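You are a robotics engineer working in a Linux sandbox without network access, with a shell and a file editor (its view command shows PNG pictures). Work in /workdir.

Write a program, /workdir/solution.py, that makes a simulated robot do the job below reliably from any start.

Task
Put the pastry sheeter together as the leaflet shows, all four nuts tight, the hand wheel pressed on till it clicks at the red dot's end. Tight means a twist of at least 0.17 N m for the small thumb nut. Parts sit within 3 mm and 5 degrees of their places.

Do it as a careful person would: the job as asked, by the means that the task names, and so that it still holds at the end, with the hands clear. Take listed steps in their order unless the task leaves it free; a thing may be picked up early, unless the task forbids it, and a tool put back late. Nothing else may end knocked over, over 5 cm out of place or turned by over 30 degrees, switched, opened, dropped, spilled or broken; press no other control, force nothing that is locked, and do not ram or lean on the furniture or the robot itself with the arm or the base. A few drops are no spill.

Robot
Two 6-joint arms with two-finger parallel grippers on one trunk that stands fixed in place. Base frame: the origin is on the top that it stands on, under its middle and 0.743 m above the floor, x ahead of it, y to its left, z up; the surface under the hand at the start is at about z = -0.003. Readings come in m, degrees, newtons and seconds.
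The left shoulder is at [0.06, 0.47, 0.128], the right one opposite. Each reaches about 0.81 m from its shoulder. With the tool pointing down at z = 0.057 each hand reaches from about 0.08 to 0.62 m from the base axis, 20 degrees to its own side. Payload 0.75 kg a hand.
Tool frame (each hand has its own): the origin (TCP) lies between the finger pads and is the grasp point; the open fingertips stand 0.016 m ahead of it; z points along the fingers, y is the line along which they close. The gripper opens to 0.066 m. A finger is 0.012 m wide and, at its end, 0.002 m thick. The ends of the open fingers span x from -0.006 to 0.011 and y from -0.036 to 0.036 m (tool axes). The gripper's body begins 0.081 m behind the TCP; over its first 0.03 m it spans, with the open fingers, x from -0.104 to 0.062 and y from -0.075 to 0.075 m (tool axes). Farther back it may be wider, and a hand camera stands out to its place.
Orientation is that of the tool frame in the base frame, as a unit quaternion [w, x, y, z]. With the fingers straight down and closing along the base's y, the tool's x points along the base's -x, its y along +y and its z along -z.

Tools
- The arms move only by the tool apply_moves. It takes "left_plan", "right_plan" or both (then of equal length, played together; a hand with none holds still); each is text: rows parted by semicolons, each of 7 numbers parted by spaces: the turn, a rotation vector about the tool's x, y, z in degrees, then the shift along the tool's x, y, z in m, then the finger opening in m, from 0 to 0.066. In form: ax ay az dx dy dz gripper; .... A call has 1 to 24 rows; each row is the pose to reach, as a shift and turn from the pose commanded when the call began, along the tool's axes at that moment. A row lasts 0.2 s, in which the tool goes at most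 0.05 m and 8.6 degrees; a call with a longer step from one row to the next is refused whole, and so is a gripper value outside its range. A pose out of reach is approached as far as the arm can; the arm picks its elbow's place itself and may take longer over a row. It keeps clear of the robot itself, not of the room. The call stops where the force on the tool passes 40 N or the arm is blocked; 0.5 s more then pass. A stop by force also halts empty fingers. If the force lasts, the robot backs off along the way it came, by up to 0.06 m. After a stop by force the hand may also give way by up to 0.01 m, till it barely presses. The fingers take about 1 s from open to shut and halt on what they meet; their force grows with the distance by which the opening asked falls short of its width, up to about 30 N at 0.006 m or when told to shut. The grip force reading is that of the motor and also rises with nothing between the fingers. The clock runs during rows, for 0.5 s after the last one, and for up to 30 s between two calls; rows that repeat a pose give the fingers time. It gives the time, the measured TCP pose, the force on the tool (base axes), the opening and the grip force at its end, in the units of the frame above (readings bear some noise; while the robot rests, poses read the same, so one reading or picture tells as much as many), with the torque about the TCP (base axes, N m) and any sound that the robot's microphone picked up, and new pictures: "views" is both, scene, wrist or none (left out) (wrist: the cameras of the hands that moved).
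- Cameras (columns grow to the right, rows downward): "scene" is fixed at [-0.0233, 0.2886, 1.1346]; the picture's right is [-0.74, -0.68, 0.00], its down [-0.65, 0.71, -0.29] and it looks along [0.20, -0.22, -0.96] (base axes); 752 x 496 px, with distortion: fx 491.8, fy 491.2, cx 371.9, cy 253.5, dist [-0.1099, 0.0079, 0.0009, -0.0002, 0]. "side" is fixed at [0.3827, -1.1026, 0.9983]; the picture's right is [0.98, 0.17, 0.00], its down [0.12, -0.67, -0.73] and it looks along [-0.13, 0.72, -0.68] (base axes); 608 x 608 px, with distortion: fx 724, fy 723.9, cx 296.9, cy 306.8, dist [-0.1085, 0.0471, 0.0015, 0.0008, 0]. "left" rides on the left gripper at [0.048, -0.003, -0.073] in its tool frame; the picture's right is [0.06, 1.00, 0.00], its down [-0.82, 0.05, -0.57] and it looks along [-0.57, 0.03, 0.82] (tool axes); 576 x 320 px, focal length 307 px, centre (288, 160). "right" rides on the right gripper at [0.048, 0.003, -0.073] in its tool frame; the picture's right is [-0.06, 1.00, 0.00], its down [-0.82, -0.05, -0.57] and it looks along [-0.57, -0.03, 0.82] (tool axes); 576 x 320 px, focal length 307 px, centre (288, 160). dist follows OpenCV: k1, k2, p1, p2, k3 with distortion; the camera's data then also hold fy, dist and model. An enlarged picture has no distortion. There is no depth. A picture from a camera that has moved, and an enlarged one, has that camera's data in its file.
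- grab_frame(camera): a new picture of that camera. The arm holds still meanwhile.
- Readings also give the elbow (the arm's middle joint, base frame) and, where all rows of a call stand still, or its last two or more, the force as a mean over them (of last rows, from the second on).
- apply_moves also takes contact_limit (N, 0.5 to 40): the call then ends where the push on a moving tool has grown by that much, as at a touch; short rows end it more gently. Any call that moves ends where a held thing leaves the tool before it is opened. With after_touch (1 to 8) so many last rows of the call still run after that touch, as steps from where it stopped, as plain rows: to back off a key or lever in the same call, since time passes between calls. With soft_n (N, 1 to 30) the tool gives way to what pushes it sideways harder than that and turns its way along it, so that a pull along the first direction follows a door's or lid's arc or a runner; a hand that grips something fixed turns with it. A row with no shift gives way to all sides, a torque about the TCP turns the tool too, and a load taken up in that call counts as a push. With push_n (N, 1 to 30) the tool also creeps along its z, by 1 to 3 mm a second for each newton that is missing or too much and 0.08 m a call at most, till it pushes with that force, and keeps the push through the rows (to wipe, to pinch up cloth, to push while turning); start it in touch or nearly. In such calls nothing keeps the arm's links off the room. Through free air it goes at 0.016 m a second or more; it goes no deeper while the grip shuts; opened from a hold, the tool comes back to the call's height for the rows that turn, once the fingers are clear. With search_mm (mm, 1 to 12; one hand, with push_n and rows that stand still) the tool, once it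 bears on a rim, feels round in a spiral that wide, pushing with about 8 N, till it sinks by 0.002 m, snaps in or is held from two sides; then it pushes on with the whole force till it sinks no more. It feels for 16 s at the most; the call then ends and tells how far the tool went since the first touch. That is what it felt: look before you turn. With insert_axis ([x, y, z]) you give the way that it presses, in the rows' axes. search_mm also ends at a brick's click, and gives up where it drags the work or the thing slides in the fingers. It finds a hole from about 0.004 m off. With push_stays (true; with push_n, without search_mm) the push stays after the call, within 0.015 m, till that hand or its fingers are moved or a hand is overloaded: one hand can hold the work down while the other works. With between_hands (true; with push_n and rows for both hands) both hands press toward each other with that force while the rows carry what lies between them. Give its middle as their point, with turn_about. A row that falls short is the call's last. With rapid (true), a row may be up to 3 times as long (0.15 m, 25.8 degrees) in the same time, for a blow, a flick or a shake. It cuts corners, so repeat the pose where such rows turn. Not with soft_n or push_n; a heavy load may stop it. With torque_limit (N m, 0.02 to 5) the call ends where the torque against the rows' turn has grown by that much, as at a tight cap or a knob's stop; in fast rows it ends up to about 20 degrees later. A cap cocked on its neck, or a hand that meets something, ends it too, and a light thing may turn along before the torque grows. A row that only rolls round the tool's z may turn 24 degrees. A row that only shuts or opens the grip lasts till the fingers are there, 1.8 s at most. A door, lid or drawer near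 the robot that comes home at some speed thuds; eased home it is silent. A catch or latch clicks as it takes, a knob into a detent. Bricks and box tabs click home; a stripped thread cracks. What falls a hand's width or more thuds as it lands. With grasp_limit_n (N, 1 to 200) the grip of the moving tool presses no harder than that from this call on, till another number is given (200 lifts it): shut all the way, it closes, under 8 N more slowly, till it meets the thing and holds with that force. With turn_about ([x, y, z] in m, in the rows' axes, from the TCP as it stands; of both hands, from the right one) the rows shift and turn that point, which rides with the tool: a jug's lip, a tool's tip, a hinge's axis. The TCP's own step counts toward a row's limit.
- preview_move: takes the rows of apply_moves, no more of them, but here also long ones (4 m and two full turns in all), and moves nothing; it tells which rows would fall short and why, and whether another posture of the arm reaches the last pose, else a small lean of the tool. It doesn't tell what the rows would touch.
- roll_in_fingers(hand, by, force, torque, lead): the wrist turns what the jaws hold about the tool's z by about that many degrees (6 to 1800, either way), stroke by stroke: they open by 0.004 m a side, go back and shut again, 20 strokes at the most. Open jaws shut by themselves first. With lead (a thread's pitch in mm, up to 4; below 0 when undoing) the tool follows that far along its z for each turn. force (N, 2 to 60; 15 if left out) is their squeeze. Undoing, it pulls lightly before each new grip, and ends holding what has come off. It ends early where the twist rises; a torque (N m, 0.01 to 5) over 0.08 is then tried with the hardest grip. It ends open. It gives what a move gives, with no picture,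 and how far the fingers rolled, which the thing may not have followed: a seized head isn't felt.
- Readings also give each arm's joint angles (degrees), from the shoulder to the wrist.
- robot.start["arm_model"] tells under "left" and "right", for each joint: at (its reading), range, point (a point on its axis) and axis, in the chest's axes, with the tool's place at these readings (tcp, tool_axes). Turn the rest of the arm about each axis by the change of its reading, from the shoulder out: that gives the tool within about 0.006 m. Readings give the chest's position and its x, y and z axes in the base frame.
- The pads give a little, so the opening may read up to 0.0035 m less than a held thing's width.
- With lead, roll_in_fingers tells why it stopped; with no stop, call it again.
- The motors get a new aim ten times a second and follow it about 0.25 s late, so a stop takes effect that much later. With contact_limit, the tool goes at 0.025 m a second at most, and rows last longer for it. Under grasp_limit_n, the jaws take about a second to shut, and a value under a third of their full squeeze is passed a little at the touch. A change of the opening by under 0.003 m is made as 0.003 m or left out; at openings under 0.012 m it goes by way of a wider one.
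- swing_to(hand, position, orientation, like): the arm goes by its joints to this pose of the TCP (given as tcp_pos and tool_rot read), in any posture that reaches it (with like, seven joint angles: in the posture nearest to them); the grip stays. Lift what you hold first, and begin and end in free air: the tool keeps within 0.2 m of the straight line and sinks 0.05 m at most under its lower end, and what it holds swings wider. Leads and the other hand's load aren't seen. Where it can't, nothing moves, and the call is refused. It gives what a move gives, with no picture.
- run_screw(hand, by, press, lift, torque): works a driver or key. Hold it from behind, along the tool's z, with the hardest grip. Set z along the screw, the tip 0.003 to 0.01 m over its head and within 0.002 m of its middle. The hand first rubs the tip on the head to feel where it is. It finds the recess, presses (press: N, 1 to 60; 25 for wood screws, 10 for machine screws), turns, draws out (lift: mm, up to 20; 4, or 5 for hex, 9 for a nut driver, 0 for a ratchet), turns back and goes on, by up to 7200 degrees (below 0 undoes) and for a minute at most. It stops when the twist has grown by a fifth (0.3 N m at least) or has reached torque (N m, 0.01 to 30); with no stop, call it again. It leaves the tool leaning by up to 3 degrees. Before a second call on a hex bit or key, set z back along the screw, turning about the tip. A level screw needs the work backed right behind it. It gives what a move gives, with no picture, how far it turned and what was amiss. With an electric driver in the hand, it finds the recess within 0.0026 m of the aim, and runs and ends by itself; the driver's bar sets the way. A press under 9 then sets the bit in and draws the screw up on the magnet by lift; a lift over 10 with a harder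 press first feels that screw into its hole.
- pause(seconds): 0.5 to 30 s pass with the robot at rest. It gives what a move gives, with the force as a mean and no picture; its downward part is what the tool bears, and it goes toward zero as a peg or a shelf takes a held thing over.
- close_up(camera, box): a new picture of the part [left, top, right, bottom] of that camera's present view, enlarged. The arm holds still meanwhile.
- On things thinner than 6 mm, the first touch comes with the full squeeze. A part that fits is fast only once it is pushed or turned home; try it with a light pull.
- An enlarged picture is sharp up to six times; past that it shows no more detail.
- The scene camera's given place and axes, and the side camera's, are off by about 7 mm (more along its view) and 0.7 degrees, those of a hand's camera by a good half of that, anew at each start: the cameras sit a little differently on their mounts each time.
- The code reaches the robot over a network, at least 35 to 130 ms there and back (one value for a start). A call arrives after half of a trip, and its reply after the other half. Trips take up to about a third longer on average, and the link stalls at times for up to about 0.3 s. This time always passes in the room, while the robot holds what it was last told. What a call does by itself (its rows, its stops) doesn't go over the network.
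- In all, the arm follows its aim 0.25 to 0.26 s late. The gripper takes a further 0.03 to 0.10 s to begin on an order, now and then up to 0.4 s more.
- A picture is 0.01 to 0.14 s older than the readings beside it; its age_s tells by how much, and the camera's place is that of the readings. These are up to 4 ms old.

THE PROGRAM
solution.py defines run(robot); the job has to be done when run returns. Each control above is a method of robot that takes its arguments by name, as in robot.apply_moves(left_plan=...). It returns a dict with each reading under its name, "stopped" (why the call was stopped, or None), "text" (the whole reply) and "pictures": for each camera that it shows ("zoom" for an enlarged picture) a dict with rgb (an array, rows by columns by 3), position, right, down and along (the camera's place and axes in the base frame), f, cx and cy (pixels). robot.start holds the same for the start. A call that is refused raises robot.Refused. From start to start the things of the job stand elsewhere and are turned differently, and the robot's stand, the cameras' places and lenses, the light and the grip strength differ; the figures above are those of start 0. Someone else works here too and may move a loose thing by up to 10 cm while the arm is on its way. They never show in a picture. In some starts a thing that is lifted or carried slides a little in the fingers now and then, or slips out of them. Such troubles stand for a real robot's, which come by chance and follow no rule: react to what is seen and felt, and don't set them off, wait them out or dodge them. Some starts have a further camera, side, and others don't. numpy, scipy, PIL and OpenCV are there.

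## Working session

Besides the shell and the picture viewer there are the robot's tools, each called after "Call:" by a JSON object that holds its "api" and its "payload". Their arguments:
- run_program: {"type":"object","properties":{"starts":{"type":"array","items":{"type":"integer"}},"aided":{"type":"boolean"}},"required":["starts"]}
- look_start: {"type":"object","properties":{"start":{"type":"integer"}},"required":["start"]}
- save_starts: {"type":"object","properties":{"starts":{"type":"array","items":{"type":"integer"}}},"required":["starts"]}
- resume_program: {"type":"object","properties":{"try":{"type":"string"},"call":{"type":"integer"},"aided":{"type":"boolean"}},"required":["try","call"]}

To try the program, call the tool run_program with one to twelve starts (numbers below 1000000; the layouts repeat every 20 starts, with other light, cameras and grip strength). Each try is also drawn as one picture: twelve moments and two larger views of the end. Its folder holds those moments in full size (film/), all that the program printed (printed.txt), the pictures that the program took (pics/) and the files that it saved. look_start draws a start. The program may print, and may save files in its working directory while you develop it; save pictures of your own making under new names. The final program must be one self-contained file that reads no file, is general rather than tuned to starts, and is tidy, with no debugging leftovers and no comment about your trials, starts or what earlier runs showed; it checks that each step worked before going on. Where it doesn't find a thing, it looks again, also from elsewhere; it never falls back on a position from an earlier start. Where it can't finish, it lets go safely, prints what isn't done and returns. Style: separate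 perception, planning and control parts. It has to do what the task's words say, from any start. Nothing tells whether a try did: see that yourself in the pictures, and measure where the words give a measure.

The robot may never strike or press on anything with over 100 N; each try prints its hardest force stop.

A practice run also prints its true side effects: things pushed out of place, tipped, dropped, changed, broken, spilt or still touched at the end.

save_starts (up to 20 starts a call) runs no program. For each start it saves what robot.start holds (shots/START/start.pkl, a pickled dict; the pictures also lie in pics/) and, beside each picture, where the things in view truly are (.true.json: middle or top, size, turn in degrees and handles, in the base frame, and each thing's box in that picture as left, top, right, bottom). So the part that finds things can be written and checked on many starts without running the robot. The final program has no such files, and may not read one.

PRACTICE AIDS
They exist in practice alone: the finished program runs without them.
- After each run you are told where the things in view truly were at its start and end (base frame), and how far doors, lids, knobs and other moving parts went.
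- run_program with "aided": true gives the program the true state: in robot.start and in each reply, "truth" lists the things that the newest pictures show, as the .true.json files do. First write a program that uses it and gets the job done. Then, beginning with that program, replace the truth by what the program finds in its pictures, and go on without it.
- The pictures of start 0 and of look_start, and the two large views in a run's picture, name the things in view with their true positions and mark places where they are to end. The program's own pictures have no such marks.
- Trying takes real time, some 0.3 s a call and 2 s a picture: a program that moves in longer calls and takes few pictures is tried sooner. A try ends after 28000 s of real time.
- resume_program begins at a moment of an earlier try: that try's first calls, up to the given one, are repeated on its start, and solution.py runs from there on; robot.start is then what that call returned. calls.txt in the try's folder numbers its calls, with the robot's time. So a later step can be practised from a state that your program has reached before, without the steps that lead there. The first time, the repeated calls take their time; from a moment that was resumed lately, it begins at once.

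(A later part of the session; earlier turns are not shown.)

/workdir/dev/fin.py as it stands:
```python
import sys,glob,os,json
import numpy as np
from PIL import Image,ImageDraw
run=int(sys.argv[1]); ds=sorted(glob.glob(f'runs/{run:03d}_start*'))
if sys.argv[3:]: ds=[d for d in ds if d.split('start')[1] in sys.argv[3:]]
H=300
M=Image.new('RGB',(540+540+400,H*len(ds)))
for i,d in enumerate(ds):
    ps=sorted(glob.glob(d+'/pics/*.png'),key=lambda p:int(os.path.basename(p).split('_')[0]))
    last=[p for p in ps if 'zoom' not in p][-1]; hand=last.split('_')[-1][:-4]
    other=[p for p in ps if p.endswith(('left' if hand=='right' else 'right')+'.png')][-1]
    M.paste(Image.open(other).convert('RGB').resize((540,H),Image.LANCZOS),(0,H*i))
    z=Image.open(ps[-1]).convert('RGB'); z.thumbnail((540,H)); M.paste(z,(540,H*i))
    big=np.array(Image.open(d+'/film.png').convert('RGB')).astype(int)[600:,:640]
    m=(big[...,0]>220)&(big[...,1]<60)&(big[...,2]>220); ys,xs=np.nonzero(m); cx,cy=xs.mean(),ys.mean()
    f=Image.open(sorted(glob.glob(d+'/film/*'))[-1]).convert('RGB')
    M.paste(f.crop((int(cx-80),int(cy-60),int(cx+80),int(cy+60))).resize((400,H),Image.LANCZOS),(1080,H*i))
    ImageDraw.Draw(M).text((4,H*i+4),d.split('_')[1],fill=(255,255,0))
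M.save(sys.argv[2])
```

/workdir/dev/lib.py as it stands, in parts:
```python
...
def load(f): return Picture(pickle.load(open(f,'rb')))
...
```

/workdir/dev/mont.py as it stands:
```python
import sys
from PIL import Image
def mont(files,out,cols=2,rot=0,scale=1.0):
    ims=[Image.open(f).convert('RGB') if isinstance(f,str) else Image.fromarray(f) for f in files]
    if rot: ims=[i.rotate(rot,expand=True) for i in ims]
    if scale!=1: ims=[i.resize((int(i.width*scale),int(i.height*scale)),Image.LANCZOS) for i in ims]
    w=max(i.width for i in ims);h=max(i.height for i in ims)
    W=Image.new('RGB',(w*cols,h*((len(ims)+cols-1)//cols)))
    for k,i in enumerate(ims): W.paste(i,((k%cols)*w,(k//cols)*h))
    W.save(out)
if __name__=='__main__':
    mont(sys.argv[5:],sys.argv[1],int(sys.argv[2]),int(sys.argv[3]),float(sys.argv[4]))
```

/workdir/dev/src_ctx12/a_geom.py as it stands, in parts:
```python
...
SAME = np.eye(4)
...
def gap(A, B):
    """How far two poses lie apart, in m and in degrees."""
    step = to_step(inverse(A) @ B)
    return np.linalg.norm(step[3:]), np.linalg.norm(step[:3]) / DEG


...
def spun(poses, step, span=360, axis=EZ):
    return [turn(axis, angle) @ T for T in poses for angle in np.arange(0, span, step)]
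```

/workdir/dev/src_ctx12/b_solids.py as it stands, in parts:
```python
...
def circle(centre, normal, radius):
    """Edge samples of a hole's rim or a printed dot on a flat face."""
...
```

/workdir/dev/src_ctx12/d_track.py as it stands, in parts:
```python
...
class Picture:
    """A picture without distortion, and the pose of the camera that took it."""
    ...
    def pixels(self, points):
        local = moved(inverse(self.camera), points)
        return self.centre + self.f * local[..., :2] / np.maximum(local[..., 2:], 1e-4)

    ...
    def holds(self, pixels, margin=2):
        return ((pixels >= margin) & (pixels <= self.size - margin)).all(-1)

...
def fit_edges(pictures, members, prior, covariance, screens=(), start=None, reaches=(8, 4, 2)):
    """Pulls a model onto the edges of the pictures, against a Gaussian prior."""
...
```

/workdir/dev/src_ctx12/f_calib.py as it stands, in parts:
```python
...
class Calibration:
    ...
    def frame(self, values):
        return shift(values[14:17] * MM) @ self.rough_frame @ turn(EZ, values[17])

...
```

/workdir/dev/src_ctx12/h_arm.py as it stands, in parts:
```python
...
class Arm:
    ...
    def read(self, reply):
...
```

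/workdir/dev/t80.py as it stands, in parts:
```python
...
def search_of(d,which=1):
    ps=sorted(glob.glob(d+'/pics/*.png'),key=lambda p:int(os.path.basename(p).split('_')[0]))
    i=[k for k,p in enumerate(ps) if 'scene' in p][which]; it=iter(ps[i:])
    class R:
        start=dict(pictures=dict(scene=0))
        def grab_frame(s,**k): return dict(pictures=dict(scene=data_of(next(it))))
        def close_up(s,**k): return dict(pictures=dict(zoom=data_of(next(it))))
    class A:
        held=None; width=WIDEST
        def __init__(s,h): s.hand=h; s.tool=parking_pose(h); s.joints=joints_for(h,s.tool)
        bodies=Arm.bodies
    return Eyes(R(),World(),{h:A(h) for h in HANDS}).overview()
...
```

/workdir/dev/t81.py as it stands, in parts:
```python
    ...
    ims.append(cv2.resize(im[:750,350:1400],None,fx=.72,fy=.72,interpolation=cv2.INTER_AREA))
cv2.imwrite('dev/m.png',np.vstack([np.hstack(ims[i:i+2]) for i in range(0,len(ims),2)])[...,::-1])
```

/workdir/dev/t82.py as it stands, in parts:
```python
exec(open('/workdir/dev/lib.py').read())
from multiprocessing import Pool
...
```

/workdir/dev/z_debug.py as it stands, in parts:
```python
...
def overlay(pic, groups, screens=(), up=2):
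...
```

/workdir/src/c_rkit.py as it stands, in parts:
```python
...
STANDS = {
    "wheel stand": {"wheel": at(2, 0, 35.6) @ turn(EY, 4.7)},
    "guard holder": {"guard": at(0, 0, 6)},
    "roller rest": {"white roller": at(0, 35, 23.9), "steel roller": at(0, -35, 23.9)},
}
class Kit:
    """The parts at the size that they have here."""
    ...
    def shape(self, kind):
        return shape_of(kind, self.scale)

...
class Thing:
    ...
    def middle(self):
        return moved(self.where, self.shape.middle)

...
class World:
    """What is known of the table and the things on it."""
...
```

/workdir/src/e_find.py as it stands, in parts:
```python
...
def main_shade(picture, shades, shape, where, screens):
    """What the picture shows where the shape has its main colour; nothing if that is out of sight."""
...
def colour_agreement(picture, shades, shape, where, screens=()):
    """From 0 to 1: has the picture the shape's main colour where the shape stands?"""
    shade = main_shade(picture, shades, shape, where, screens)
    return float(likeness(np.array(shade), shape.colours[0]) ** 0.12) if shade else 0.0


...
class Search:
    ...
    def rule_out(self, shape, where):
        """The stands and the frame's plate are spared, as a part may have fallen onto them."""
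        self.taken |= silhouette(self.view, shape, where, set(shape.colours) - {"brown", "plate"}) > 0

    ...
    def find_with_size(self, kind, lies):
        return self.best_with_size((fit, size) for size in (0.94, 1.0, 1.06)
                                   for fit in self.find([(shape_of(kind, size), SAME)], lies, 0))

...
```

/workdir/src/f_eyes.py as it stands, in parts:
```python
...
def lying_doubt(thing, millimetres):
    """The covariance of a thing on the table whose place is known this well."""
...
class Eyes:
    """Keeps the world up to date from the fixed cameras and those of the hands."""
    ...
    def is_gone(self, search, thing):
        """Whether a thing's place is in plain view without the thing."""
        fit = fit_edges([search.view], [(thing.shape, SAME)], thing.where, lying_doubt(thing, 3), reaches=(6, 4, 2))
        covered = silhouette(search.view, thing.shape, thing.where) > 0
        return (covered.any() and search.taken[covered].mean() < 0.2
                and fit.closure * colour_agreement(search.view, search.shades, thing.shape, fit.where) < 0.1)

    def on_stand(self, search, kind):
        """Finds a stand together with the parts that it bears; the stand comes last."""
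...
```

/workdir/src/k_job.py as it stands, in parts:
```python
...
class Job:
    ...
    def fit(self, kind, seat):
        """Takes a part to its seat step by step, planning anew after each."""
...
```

View /workdir/runs/069_start136/film.png

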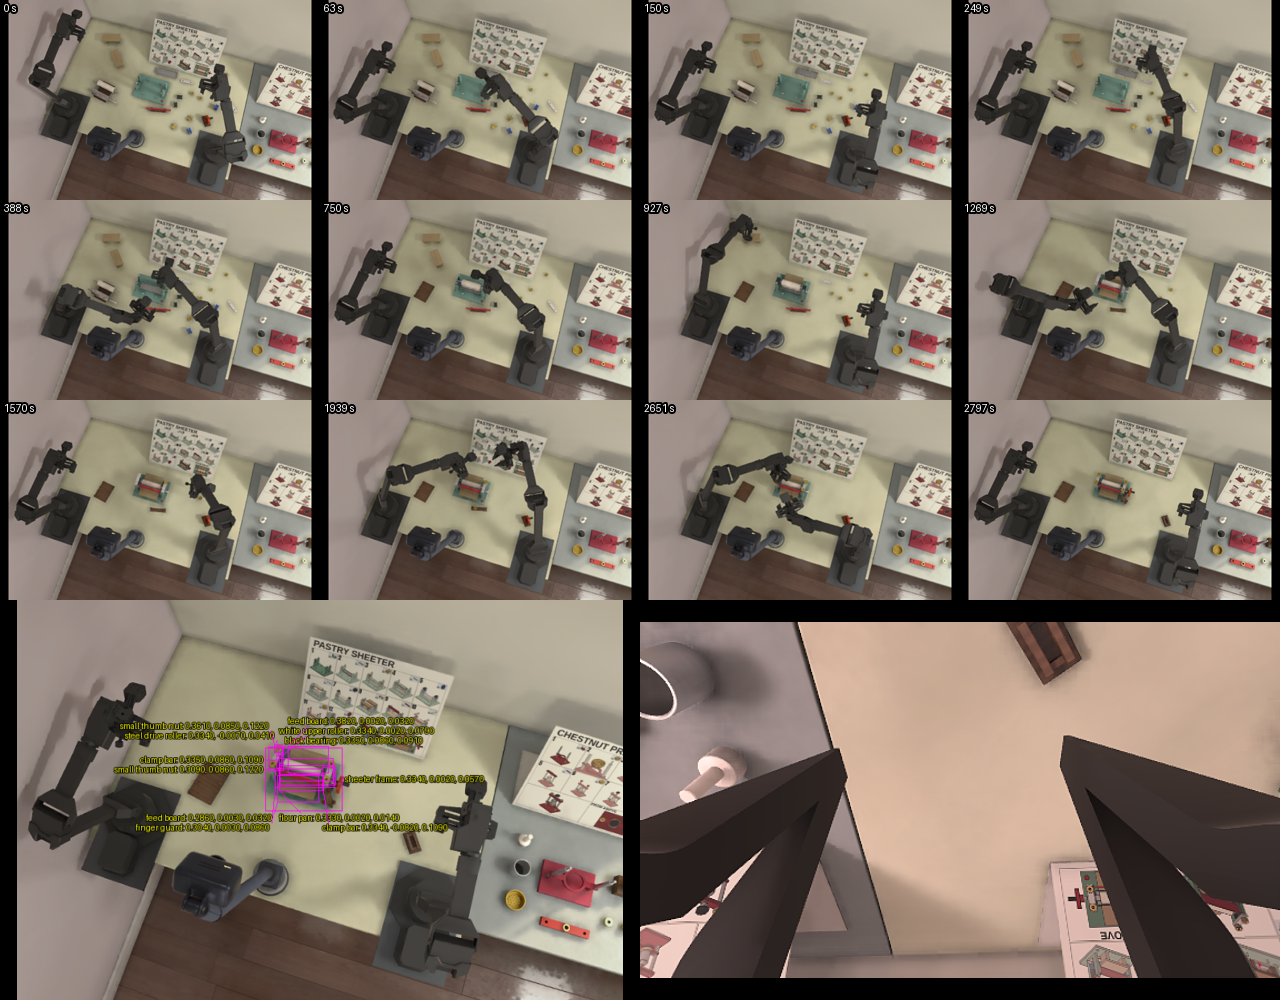

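```bash
cd /workdir; d=runs/069_start136; awk '$2>2480' $d/calls.txt | awk '{printf "%s:%d%s ", $1,$2,substr($4,1,1)}' | fold -w 200; echo; ls $d/pics | grep png | sort -n | tail -90 | tr '\n' ' '; ls $d/film; cat $d/pics/$(ls $d/pics | grep json | sort -n | tail -1) | tr -d ' \n' | cut -c1-500
```

```text
1537:2482a 1538:2483a 1539:2488a 1540:2489a 1541:2494a 1542:2495a 1543:2501a 1544:2502a 1545:2502c 1546:2507a 1547:2507g 1548:2509a 1549:2515a 1550:2516a 1551:2521a 1552:2522a 1553:2527a 1554:2528a 15
55:2533a 1556:2534a 1557:2538a 1558:2540a 1559:2544a 1560:2546a 1561:2552a 1562:2553a 1563:2553c 1564:2558a 1565:2558g 1566:2560a 1567:2564a 1568:2566a 1569:2570a 1570:2572a 1571:2576a 1572:2577a 1573
:2582a 1574:2583a 1575:2589a 1576:2590a 1577:2595a 1578:2596a 1579:2601a 1580:2602a 1581:2602c 1582:2607a 1583:2607g 1584:2609a 1585:2613a 1586:2615a 1587:2619a 1588:2620a 1589:2625a 1590:2626a 1591:2
631a 1592:2633a 1593:2638a 1594:2639a 1595:2643a 1596:2645a 1597:2650a 1598:2652a 1599:2652c 1600:2657a 1601:2657g 1602:2658a 1603:2664a 1604:2665a 1605:2670a 1606:2671a 1607:2676a 1608:2677a 1609:268
2a 1610:2683a 1611:2688a 1612:2689a 1613:2694a 1614:2695a 1615:2697a 1616:2698a 1617:2698c 1618:2700a 1619:2700g 1620:2702a 1621:2703a 1622:2704a 1623:2708a 1624:2709a 1625:2711a 1626:2713a 1627:2717a
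 1628:2718a 1629:2721a 1630:2722a 1631:2724a 1632:2725a 1633:2726a 1634:2728a 1635:2729s 1636:2733a 1637:2734a 1638:2735s 1639:2739a 1640:2739g 1641:2740a 1642:2740g 1643:2742a 1644:2742g 1645:2743a 1
646:2743g 1647:2745a 1648:2746a 1649:2746g 1650:2750a 1651:2750g 1652:2756a 1653:2756g 1654:2756c 1655:2757g 1656:2757c 1657:2759a 1658:2759g 1659:2759c 1660:2761a 1661:2761g 1662:2761c 1663:2763a 166
4:2763g 1665:2763c 1666:2766a 1667:2767a 1668:2767a 1669:2768a 1670:2768g 1671:2769c 1672:2770a 1673:2770g 1674:2771c 1675:2772a 1676:2773a 1677:2774a 1678:2775a 1679:2776a 1680:2777a 1681:2778a 1682:
2779a 1683:2780a 1684:2780g 1685:2780c 1686:2782a 1687:2784a 1688:2786a 1689:2787a 1690:2792a 1691:2796a 
1394_right.png 1396_right.png 1399_right.png 1402_right.png 1404_left.png 1405_zoom.png 1406_right.png 1407_zoom.png 1409_right.png 1410_zoom.png 1412_right.png 1413_zoom.png 1416_right.png 1417_zoom.png 1420_zoom.png 1422_right.png 1440_zoom.png 1442_right.png 1460_zoom.png 1462_right.png 1478_zoom.png 1481_right.png 1499_zoom.png 1501_right.png 1505_zoom.png 1507_right.png 1522_right.png 1524_right.png 1526_right.png 1528_right.png 1530_right.png 1532_right.png 1535_right.png 1537_right.png 1550_left.png 1554_left.png 1556_left.png 1557_zoom.png 1559_left.png 1560_zoom.png 1563_left.png 1565_left.png 1567_left.png 1569_left.png 1572_left.png 1574_left.png 1576_right.png 1577_zoom.png 1578_left.png 1579_zoom.png 1581_left.png 1582_zoom.png 1584_left.png 1585_zoom.png 1588_left.png 1589_zoom.png 1592_zoom.png 1594_left.png 1610_zoom.png 1612_left.png 1629_zoom.png 1631_left.png 1647_zoom.png 1649_left.png 1666_zoom.png 1668_left.png 1684_zoom.png 1686_left.png 1707_right.png 1709_right.png 1711_right.png 1713_right.png 1716_right.png 1718_right.png 1720_left.png 1721_zoom.png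 1722_right.png 1723_zoom.png 1725_right.png 1726_zoom.png 1728_right.png 1729_zoom.png 1731_right.png 1732_zoom.png 1737_right.png 1738_zoom.png 1740_right.png 1741_zoom.png 1751_right.png 1752_zoom.png 00_0s.png
01_63s.png
02_150s.png
03_249s.png
04_388s.png
05_750s.png
06_927s.png
07_1269s.png
08_1570s.png
09_1939s.png
10_2651s.png
11_2797s.png
{"position":[0.1075,-0.0617,0.1071],"right":[0.2991,0.9527,-0.0527],"down":[0.2579,-0.0276,0.9658],"along":[0.9187,-0.3025,-0.2539],"f":779.2,"cx":215.4,"cy":269.4,"age_s":0.053}
```

```bash
cd /workdir; cat > dev/t83.py <<'E'
exec(open('/workdir/dev/lib.py').read())
d='runs/069_start136'
ps=sorted([p for p in glob.glob(d+'/pics/*.png') if 'zoom' not in p],key=lambda p:int(os.path.basename(p).split('_')[0]))
ims=[];last=None
for p in ps:
    n=int(os.path.basename(p).split('_')[0])
    if n<int(sys.argv[1]): continue
    j=json.load(open(p[:-3]+'json')); j['rgb']=np.array(Image.open(p).convert('RGB')); q=Picture(j)
    px=q.pixels(np.array([[.213,-.08,0]]))
    if not q.holds(px,-20)[0]: continue
    if last is not None and gap(last,q.camera)[0]<0.03: continue
    last=q.camera; im=q.rgb.copy(); cv2.circle(im,tuple(px[0].astype(int)),4,(255,0,255),1)
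    im=np.ascontiguousarray(cv2.resize(im,(576,320))[::-1,::-1]); cv2.putText(im,os.path.basename(p)[:-4],(5,25),0,.9,(255,255,0),2); ims.append(im)
print(len(ims)); mont(ims[-16:],'dev/m.png',4,0,.66)
E
python3 dev/t83.py 1100
```

```text
30
```

View /workdir/dev/m.png

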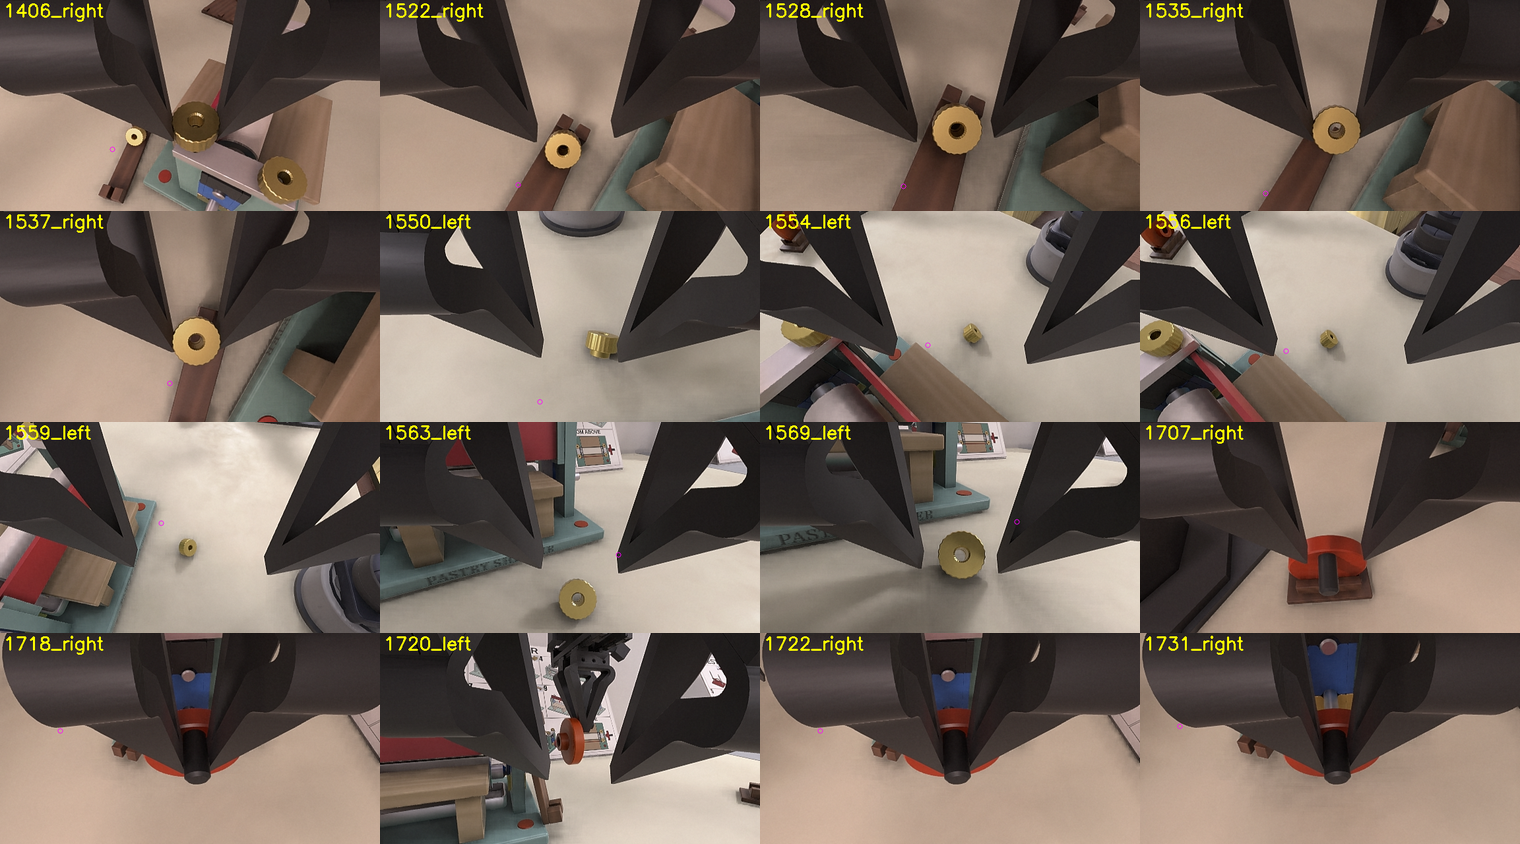

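```bash
cd /workdir; d=runs/069_start136; sed -n 1450,1492p $d/calls.txt | cut -c1-150 | tr '\n' ';'; echo; for n in 1522_right 1528_right 1532_right 1535_right 1537_right 1550_left; do python3 -c "
import json;j=json.load(open('$d/pics/$n.json'));print('$n',j['position'],j['along'])"; done
sed -i 's/if n<int(sys.argv\[1\]): continue/if not int(sys.argv[1])<=n<=int(sys.argv[2]): continue/; s/ims\[-16:\]/ims[-20:]/' dev/t83.py; python3 dev/t83.py 780 1405; grep -n "def guard_holder_solids" -A6 src/c_parts.py; sed -n 178,253p src/c_rkit.py
```

```text
1450 2345.7 s apply_moves;1451 2346.7 s apply_moves;1452 2348.0 s apply_moves;1453 2353.4 s swing_to;1454 2358.3 s apply_moves;1455 2359.3 s apply_moves;1456 2360.1 s swing_to;1457 2362.7 s apply_moves;1458 2362.8 s grab_frame;1459 2363.8 s apply_moves;1460 2363.9 s grab_frame;1461 2365.5 s apply_moves;1462 2365.6 s grab_frame;1463 2367.0 s apply_moves;1464 2367.0 s grab_frame;1465 2368.1 s apply_moves;1466 2368.1 s grab_frame;1467 2369.4 s apply_moves;1468 2369.4 s grab_frame;1469 2370.8 s apply_moves;1470 2372.4 s apply_moves;1471 2372.5 s grab_frame;1472 2377.6 s apply_moves;1473 2377.6 s grab_frame;1474 2378.8 s apply_moves;1475 2379.8 s apply_moves;1476 2380.8 s apply_moves;1477 2381.7 s apply_moves;1478 2384.1 s apply_moves;1479 2385.3 s apply_moves;1480 2386.6 s apply_moves;1481 2392.4 s apply_moves;1482 2393.6 s apply_moves;1483 2399.2 s apply_moves;1484 2402.2 s apply_moves;1485 2402.2 s grab_frame;1486 2404.1 s apply_moves;1487 2405.4 s apply_moves;1488 2408.3 s apply_moves;1489 2408.3 s grab_frame;1490 2410.2 s apply_moves;1491 2410.3 s grab_frame;1492 2410.3 s close_up;
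1522_right [0.2192, -0.1149, 0.1221] [-0.1195, 0.6493, -0.751]
1528_right [0.212, -0.1053, 0.0844] [-0.0352, 0.6605, -0.75]
1532_right [0.2211, -0.1068, 0.0863] [-0.1314, 0.6538, -0.7452]
1535_right [0.2212, -0.1071, 0.1165] [-0.1271, 0.6546, -0.7452]
1537_right [0.1869, -0.0312, 0.1218] [0.1461, -0.0465, -0.9882]
1550_left [0.2576, -0.0579, 0.1286] [-0.6477, 0.0406, -0.7608]
36
90:def guard_holder_solids():
91-    jaws = [box((s * 38, s * 50), (u * 2.4, u * 11.9), (6, 17.6), "brown", 0.6)
92-            for s in SIDES for u in SIDES]
93-    return [box((-50, 50), (-11.9, 11.9), (0, 6), "brown", 0.8)] + jaws, []
94-
95-
96-def wheel_stand_solids():
@dataclass(eq=False)
class Thing:
    kind: str
    shape: Shape
    where: np.ndarray   # in the room; in the frame once it is seated
    doubt: float = 6.0  # mm
    proof: float = 0.0  # how much speaks for its lying this way round
    fast: bool = False  # whether it has been screwed tight or has clicked home
    propped: bool = False   # whether it has fallen onto something, and so need not lie level

    @property
    def middle(self):
        return moved(self.where, self.shape.middle)

    @property
    def top(self):
        return np.r_[self.middle[:2], moved(self.where, self.shape.points)[:, 2].max()]


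class World:
    """What is known of the table and the things on it."""

    def __init__(self):
        self.level = -0.005     # of the table's top
        self.outward, self.extent = np.array([EX, EY, -EY]), np.array([0.6, 0.555, 0.555])     # known to be free of walls
        self.kit = self.frame = self.leaflet = None
        self.frame_is_sure = True
        self.loose, self.stands, self.seated = [], [], []
        self.last_seen = {}     # for each kind, where a hand last dealt with it
        self.mishaps = []       # tool poses at which a step has failed
        self.doubted = []       # places where what seemed the wanted part could not be picked up

    def assembly(self, but=None):
        return [(self.frame.shape, SAME)] + [(thing.shape, thing.where) for thing in self.seated if thing is not but]

    def add(self, thing):
        (self.stands if thing.kind in STANDS else self.loose).append(thing)
        farthest = (moved(thing.where, thing.shape.points) @ self.outward.T).max(0)
        self.extent = np.maximum(self.extent, farthest + (0.015, 0.04, 0.04))

    def forget(self, thing):
        for things in (self.loose, self.stands, self.seated):
            if thing in things:
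                things.remove(thing)

    def doubt(self, things):
        """These may have been mistaken for parts; the next search passes over them."""
        for thing in things:
            self.forget(thing)
            self.doubted.append(thing.middle)

    def has_room_for(self, thing, error):
        """Whether a thing, seen with this error, can truly be there and is not one that is known already."""
        height = moved(thing.where, thing.shape.points)[:, 2].min() - self.level
        return min(self.room_round(thing), height) > -error and all(
            np.linalg.norm(moved(where, shape.middle) - thing.middle) > 9 * MM
            for shape, where, _ in self.bodies() if shape is thing.shape)

    def room_round(self, thing):
        """The gap to a thing's neighbours, which are given the benefit of the doubt."""
        back = inverse(thing.where)
        return min(thing.shape.gap_to(shape, back @ where, 10 * MM) + min(2 * berth, 4 * MM)
                   for shape, where, berth in [*self.bodies(), fixtures()[0]])

    def missing(self, kind):
        return len(PARTS[kind].seats) - sum(thing.kind == kind for thing in self.loose + self.seated)

    def bodies(self, but=None):
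        """The shape and pose of everything but one thing, and the berth to give it."""
        bodies = [(thing.shape, thing.where, thing.doubt * MM)
                  for thing in self.loose + self.stands + [self.leaflet] if thing not in (but, None)]
        if self.frame not in (but, None):
            bodies += [(shape, self.frame.where @ T, 0.5 * MM) for shape, T in self.assembly(but)]
        return bodies
```

View /workdir/dev/m.png

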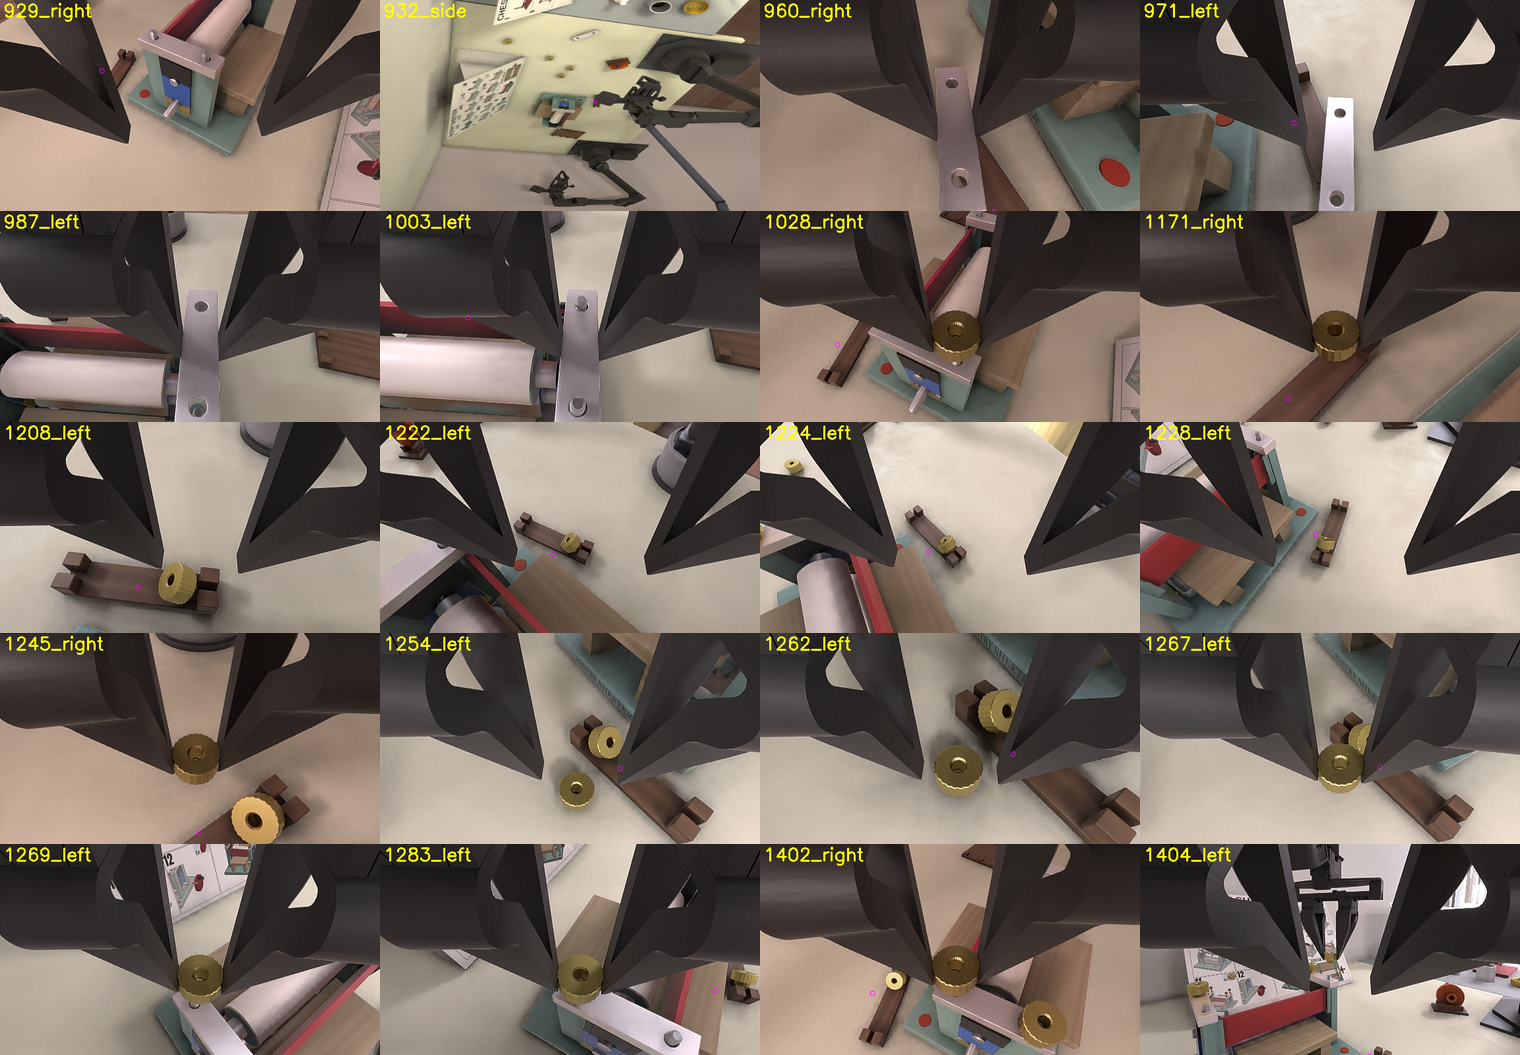

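```bash
cd /workdir; d=runs/069_start136; ls $d/pics | grep "scene.png\|side.png" | sort -n | tr '\n' ' '; cat > dev/t84.py <<'E'
exec(open('/workdir/dev/t80.py').read().split("def runs")[0])
d=sys.argv[1]; n=len(glob.glob(d+'/pics/*scene.png'))
s=search_of(d,2); score,size,where=s.find_with_size("frame", spun([SAME], 5, 180)); print(score,size,where[:3,3])
w=World(); w.kit=Kit(size); w.frame=Thing('frame',w.kit.shape('frame'),where)
e=Eyes.__new__(Eyes); e.world=w
groups={k:next(e.on_stand(s,k),None) for k in STANDS}
ims=[]
for which in [2]+list(range(4,n)):
    s=search_of(d,which); s.rule_out(w.frame.shape,where)
    for k,g in groups.items():
        if not g: print(k,'none'); continue
        t=g[-1]; fit = fit_edges([s.view], [(t.shape, SAME)], t.where, lying_doubt(t, 3), reaches=(6, 4, 2))
        print(which,k,(t.middle[:2]*1000).round(),'gone',e.is_gone(s,t),'score %.2f closure %.2f colour %.2f'%(fit.score,fit.closure,colour_agreement(s.view,s.shades,t.shape,fit.where)),np.array(main_shade(s.view,s.shades,t.shape,fit.where,())))
        c=s.view.pixels(t.middle).astype(int); im=overlay(s.view,[([(t.shape,SAME)],t.where)]); ims.append(np.ascontiguousarray(im[max(0,2*c[1]-200):2*c[1]+200,max(0,2*c[0]-240):2*c[0]+240]))
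mont(ims,'dev/m.png',3,0,1)
E
python3 dev/t84.py $d
```

```text
000_scene.png 000_side.png 009_scene.png 070_scene.png 080_side.png 090_scene.png 188_scene.png 898_scene.png 932_side.png 0.45796145735932914 0.981 [ 0.34 -0.01 -0.  ]
2 wheel stand [ 242. -394.] gone False score 0.45 closure 0.36 colour 0.38 [-0.97  0.5   0.17]
2 guard holder [218. -92.] gone True score 0.51 closure 0.48 colour 0.19 [-0.74  0.63 -0.11]
2 roller rest [228. 276.] gone False score 0.33 closure 0.38 colour 0.72 [-0.3   0.05 -0.07]
4 wheel stand [ 242. -394.] gone False score 0.44 closure 0.35 colour 0.43 [-0.97  0.48  0.15]
4 guard holder [218. -92.] gone True score 0.51 closure 0.48 colour 0.19 [-0.74  0.63 -0.12]
4 roller rest [228. 276.] gone False score 0.34 closure 0.37 colour 0.72 [-0.31  0.05 -0.07]
5 wheel stand [ 242. -394.] gone False score 0.45 closure 0.36 colour 0.36 [-0.99  0.52  0.16]
5 guard holder [218. -92.] gone False score 0.63 closure 0.65 colour 0.92 [-0.67  0.19  0.04]
5 roller rest [228. 276.] gone False score 0.37 closure 0.34 colour 0.89 [-0.8   0.24  0.09]
```

View /workdir/dev/m.png

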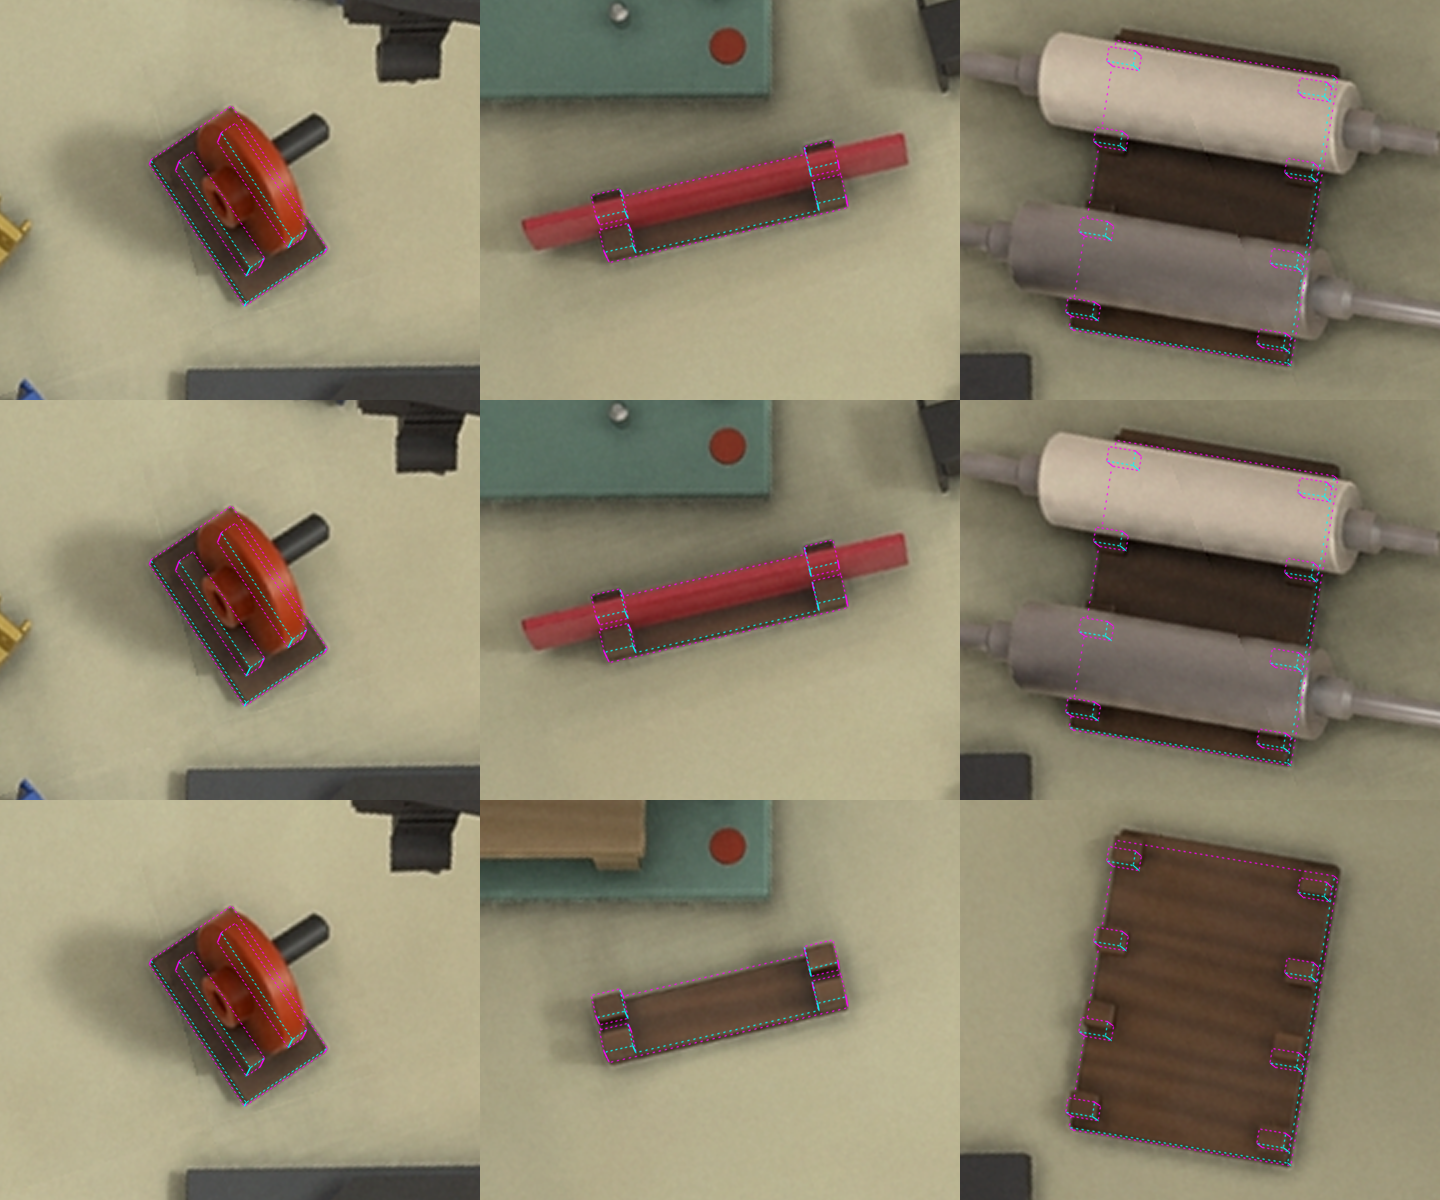

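```bash
cd /workdir; python3 dev/fin.py 69 dev/fin_a.png 130 131 132 133 134; python3 dev/fin.py 69 dev/fin_b.png 135 136 137 138 139; for s in 130 131 132 133 134 135 136 137 138 139; do echo -n "$s: "; ls runs/069_start$s/pics | grep "scene.png\|side.png" | sort -n | tail -n +4| tr '\n' ' '; echo; done; grep -n "^STANDS" -A8 src/c_rkit.py; awk 'length>125{print FILENAME": "$0}' src/*.py
```

```text
130: 072_scene.png 082_side.png 092_scene.png 
131: 075_scene.png 085_side.png 093_scene.png 
132: 074_scene.png 084_side.png 094_scene.png 178_scene.png 203_side.png 
133: 066_scene.png 076_side.png 085_scene.png 
134: 070_scene.png 080_side.png 090_scene.png 
135: 076_scene.png 086_side.png 096_scene.png 
136: 070_scene.png 080_side.png 090_scene.png 188_scene.png 898_scene.png 932_side.png 
137: 073_scene.png 083_side.png 093_scene.png 
138: 072_scene.png 082_side.png 089_scene.png 
139: 072_scene.png 082_side.png 091_scene.png 
132:STANDS = {
133-    "wheel stand": {"wheel": at(2, 0, 35.6) @ turn(EY, 4.7)},
134-    "guard holder": {"guard": at(0, 0, 6)},
135-    "roller rest": {"white roller": at(0, 35, 23.9), "steel roller": at(0, -35, 23.9)},
136-}
137-
138-
139-class Kit:
140-    """The parts at the size that they have here."""
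src/g_plan.py:         return np.any([shape.hides(moved(inverse(T), points), moved(inverse(T), eye)) for shape, T, _ in self.bodies], 0).mean()
src/g_plan.py:                 options += [(cost + 0.1 * more + 3 * T[2, 3] - 0.4, Step("take over", self.thing, taker.hand, grip, T, opening))
```

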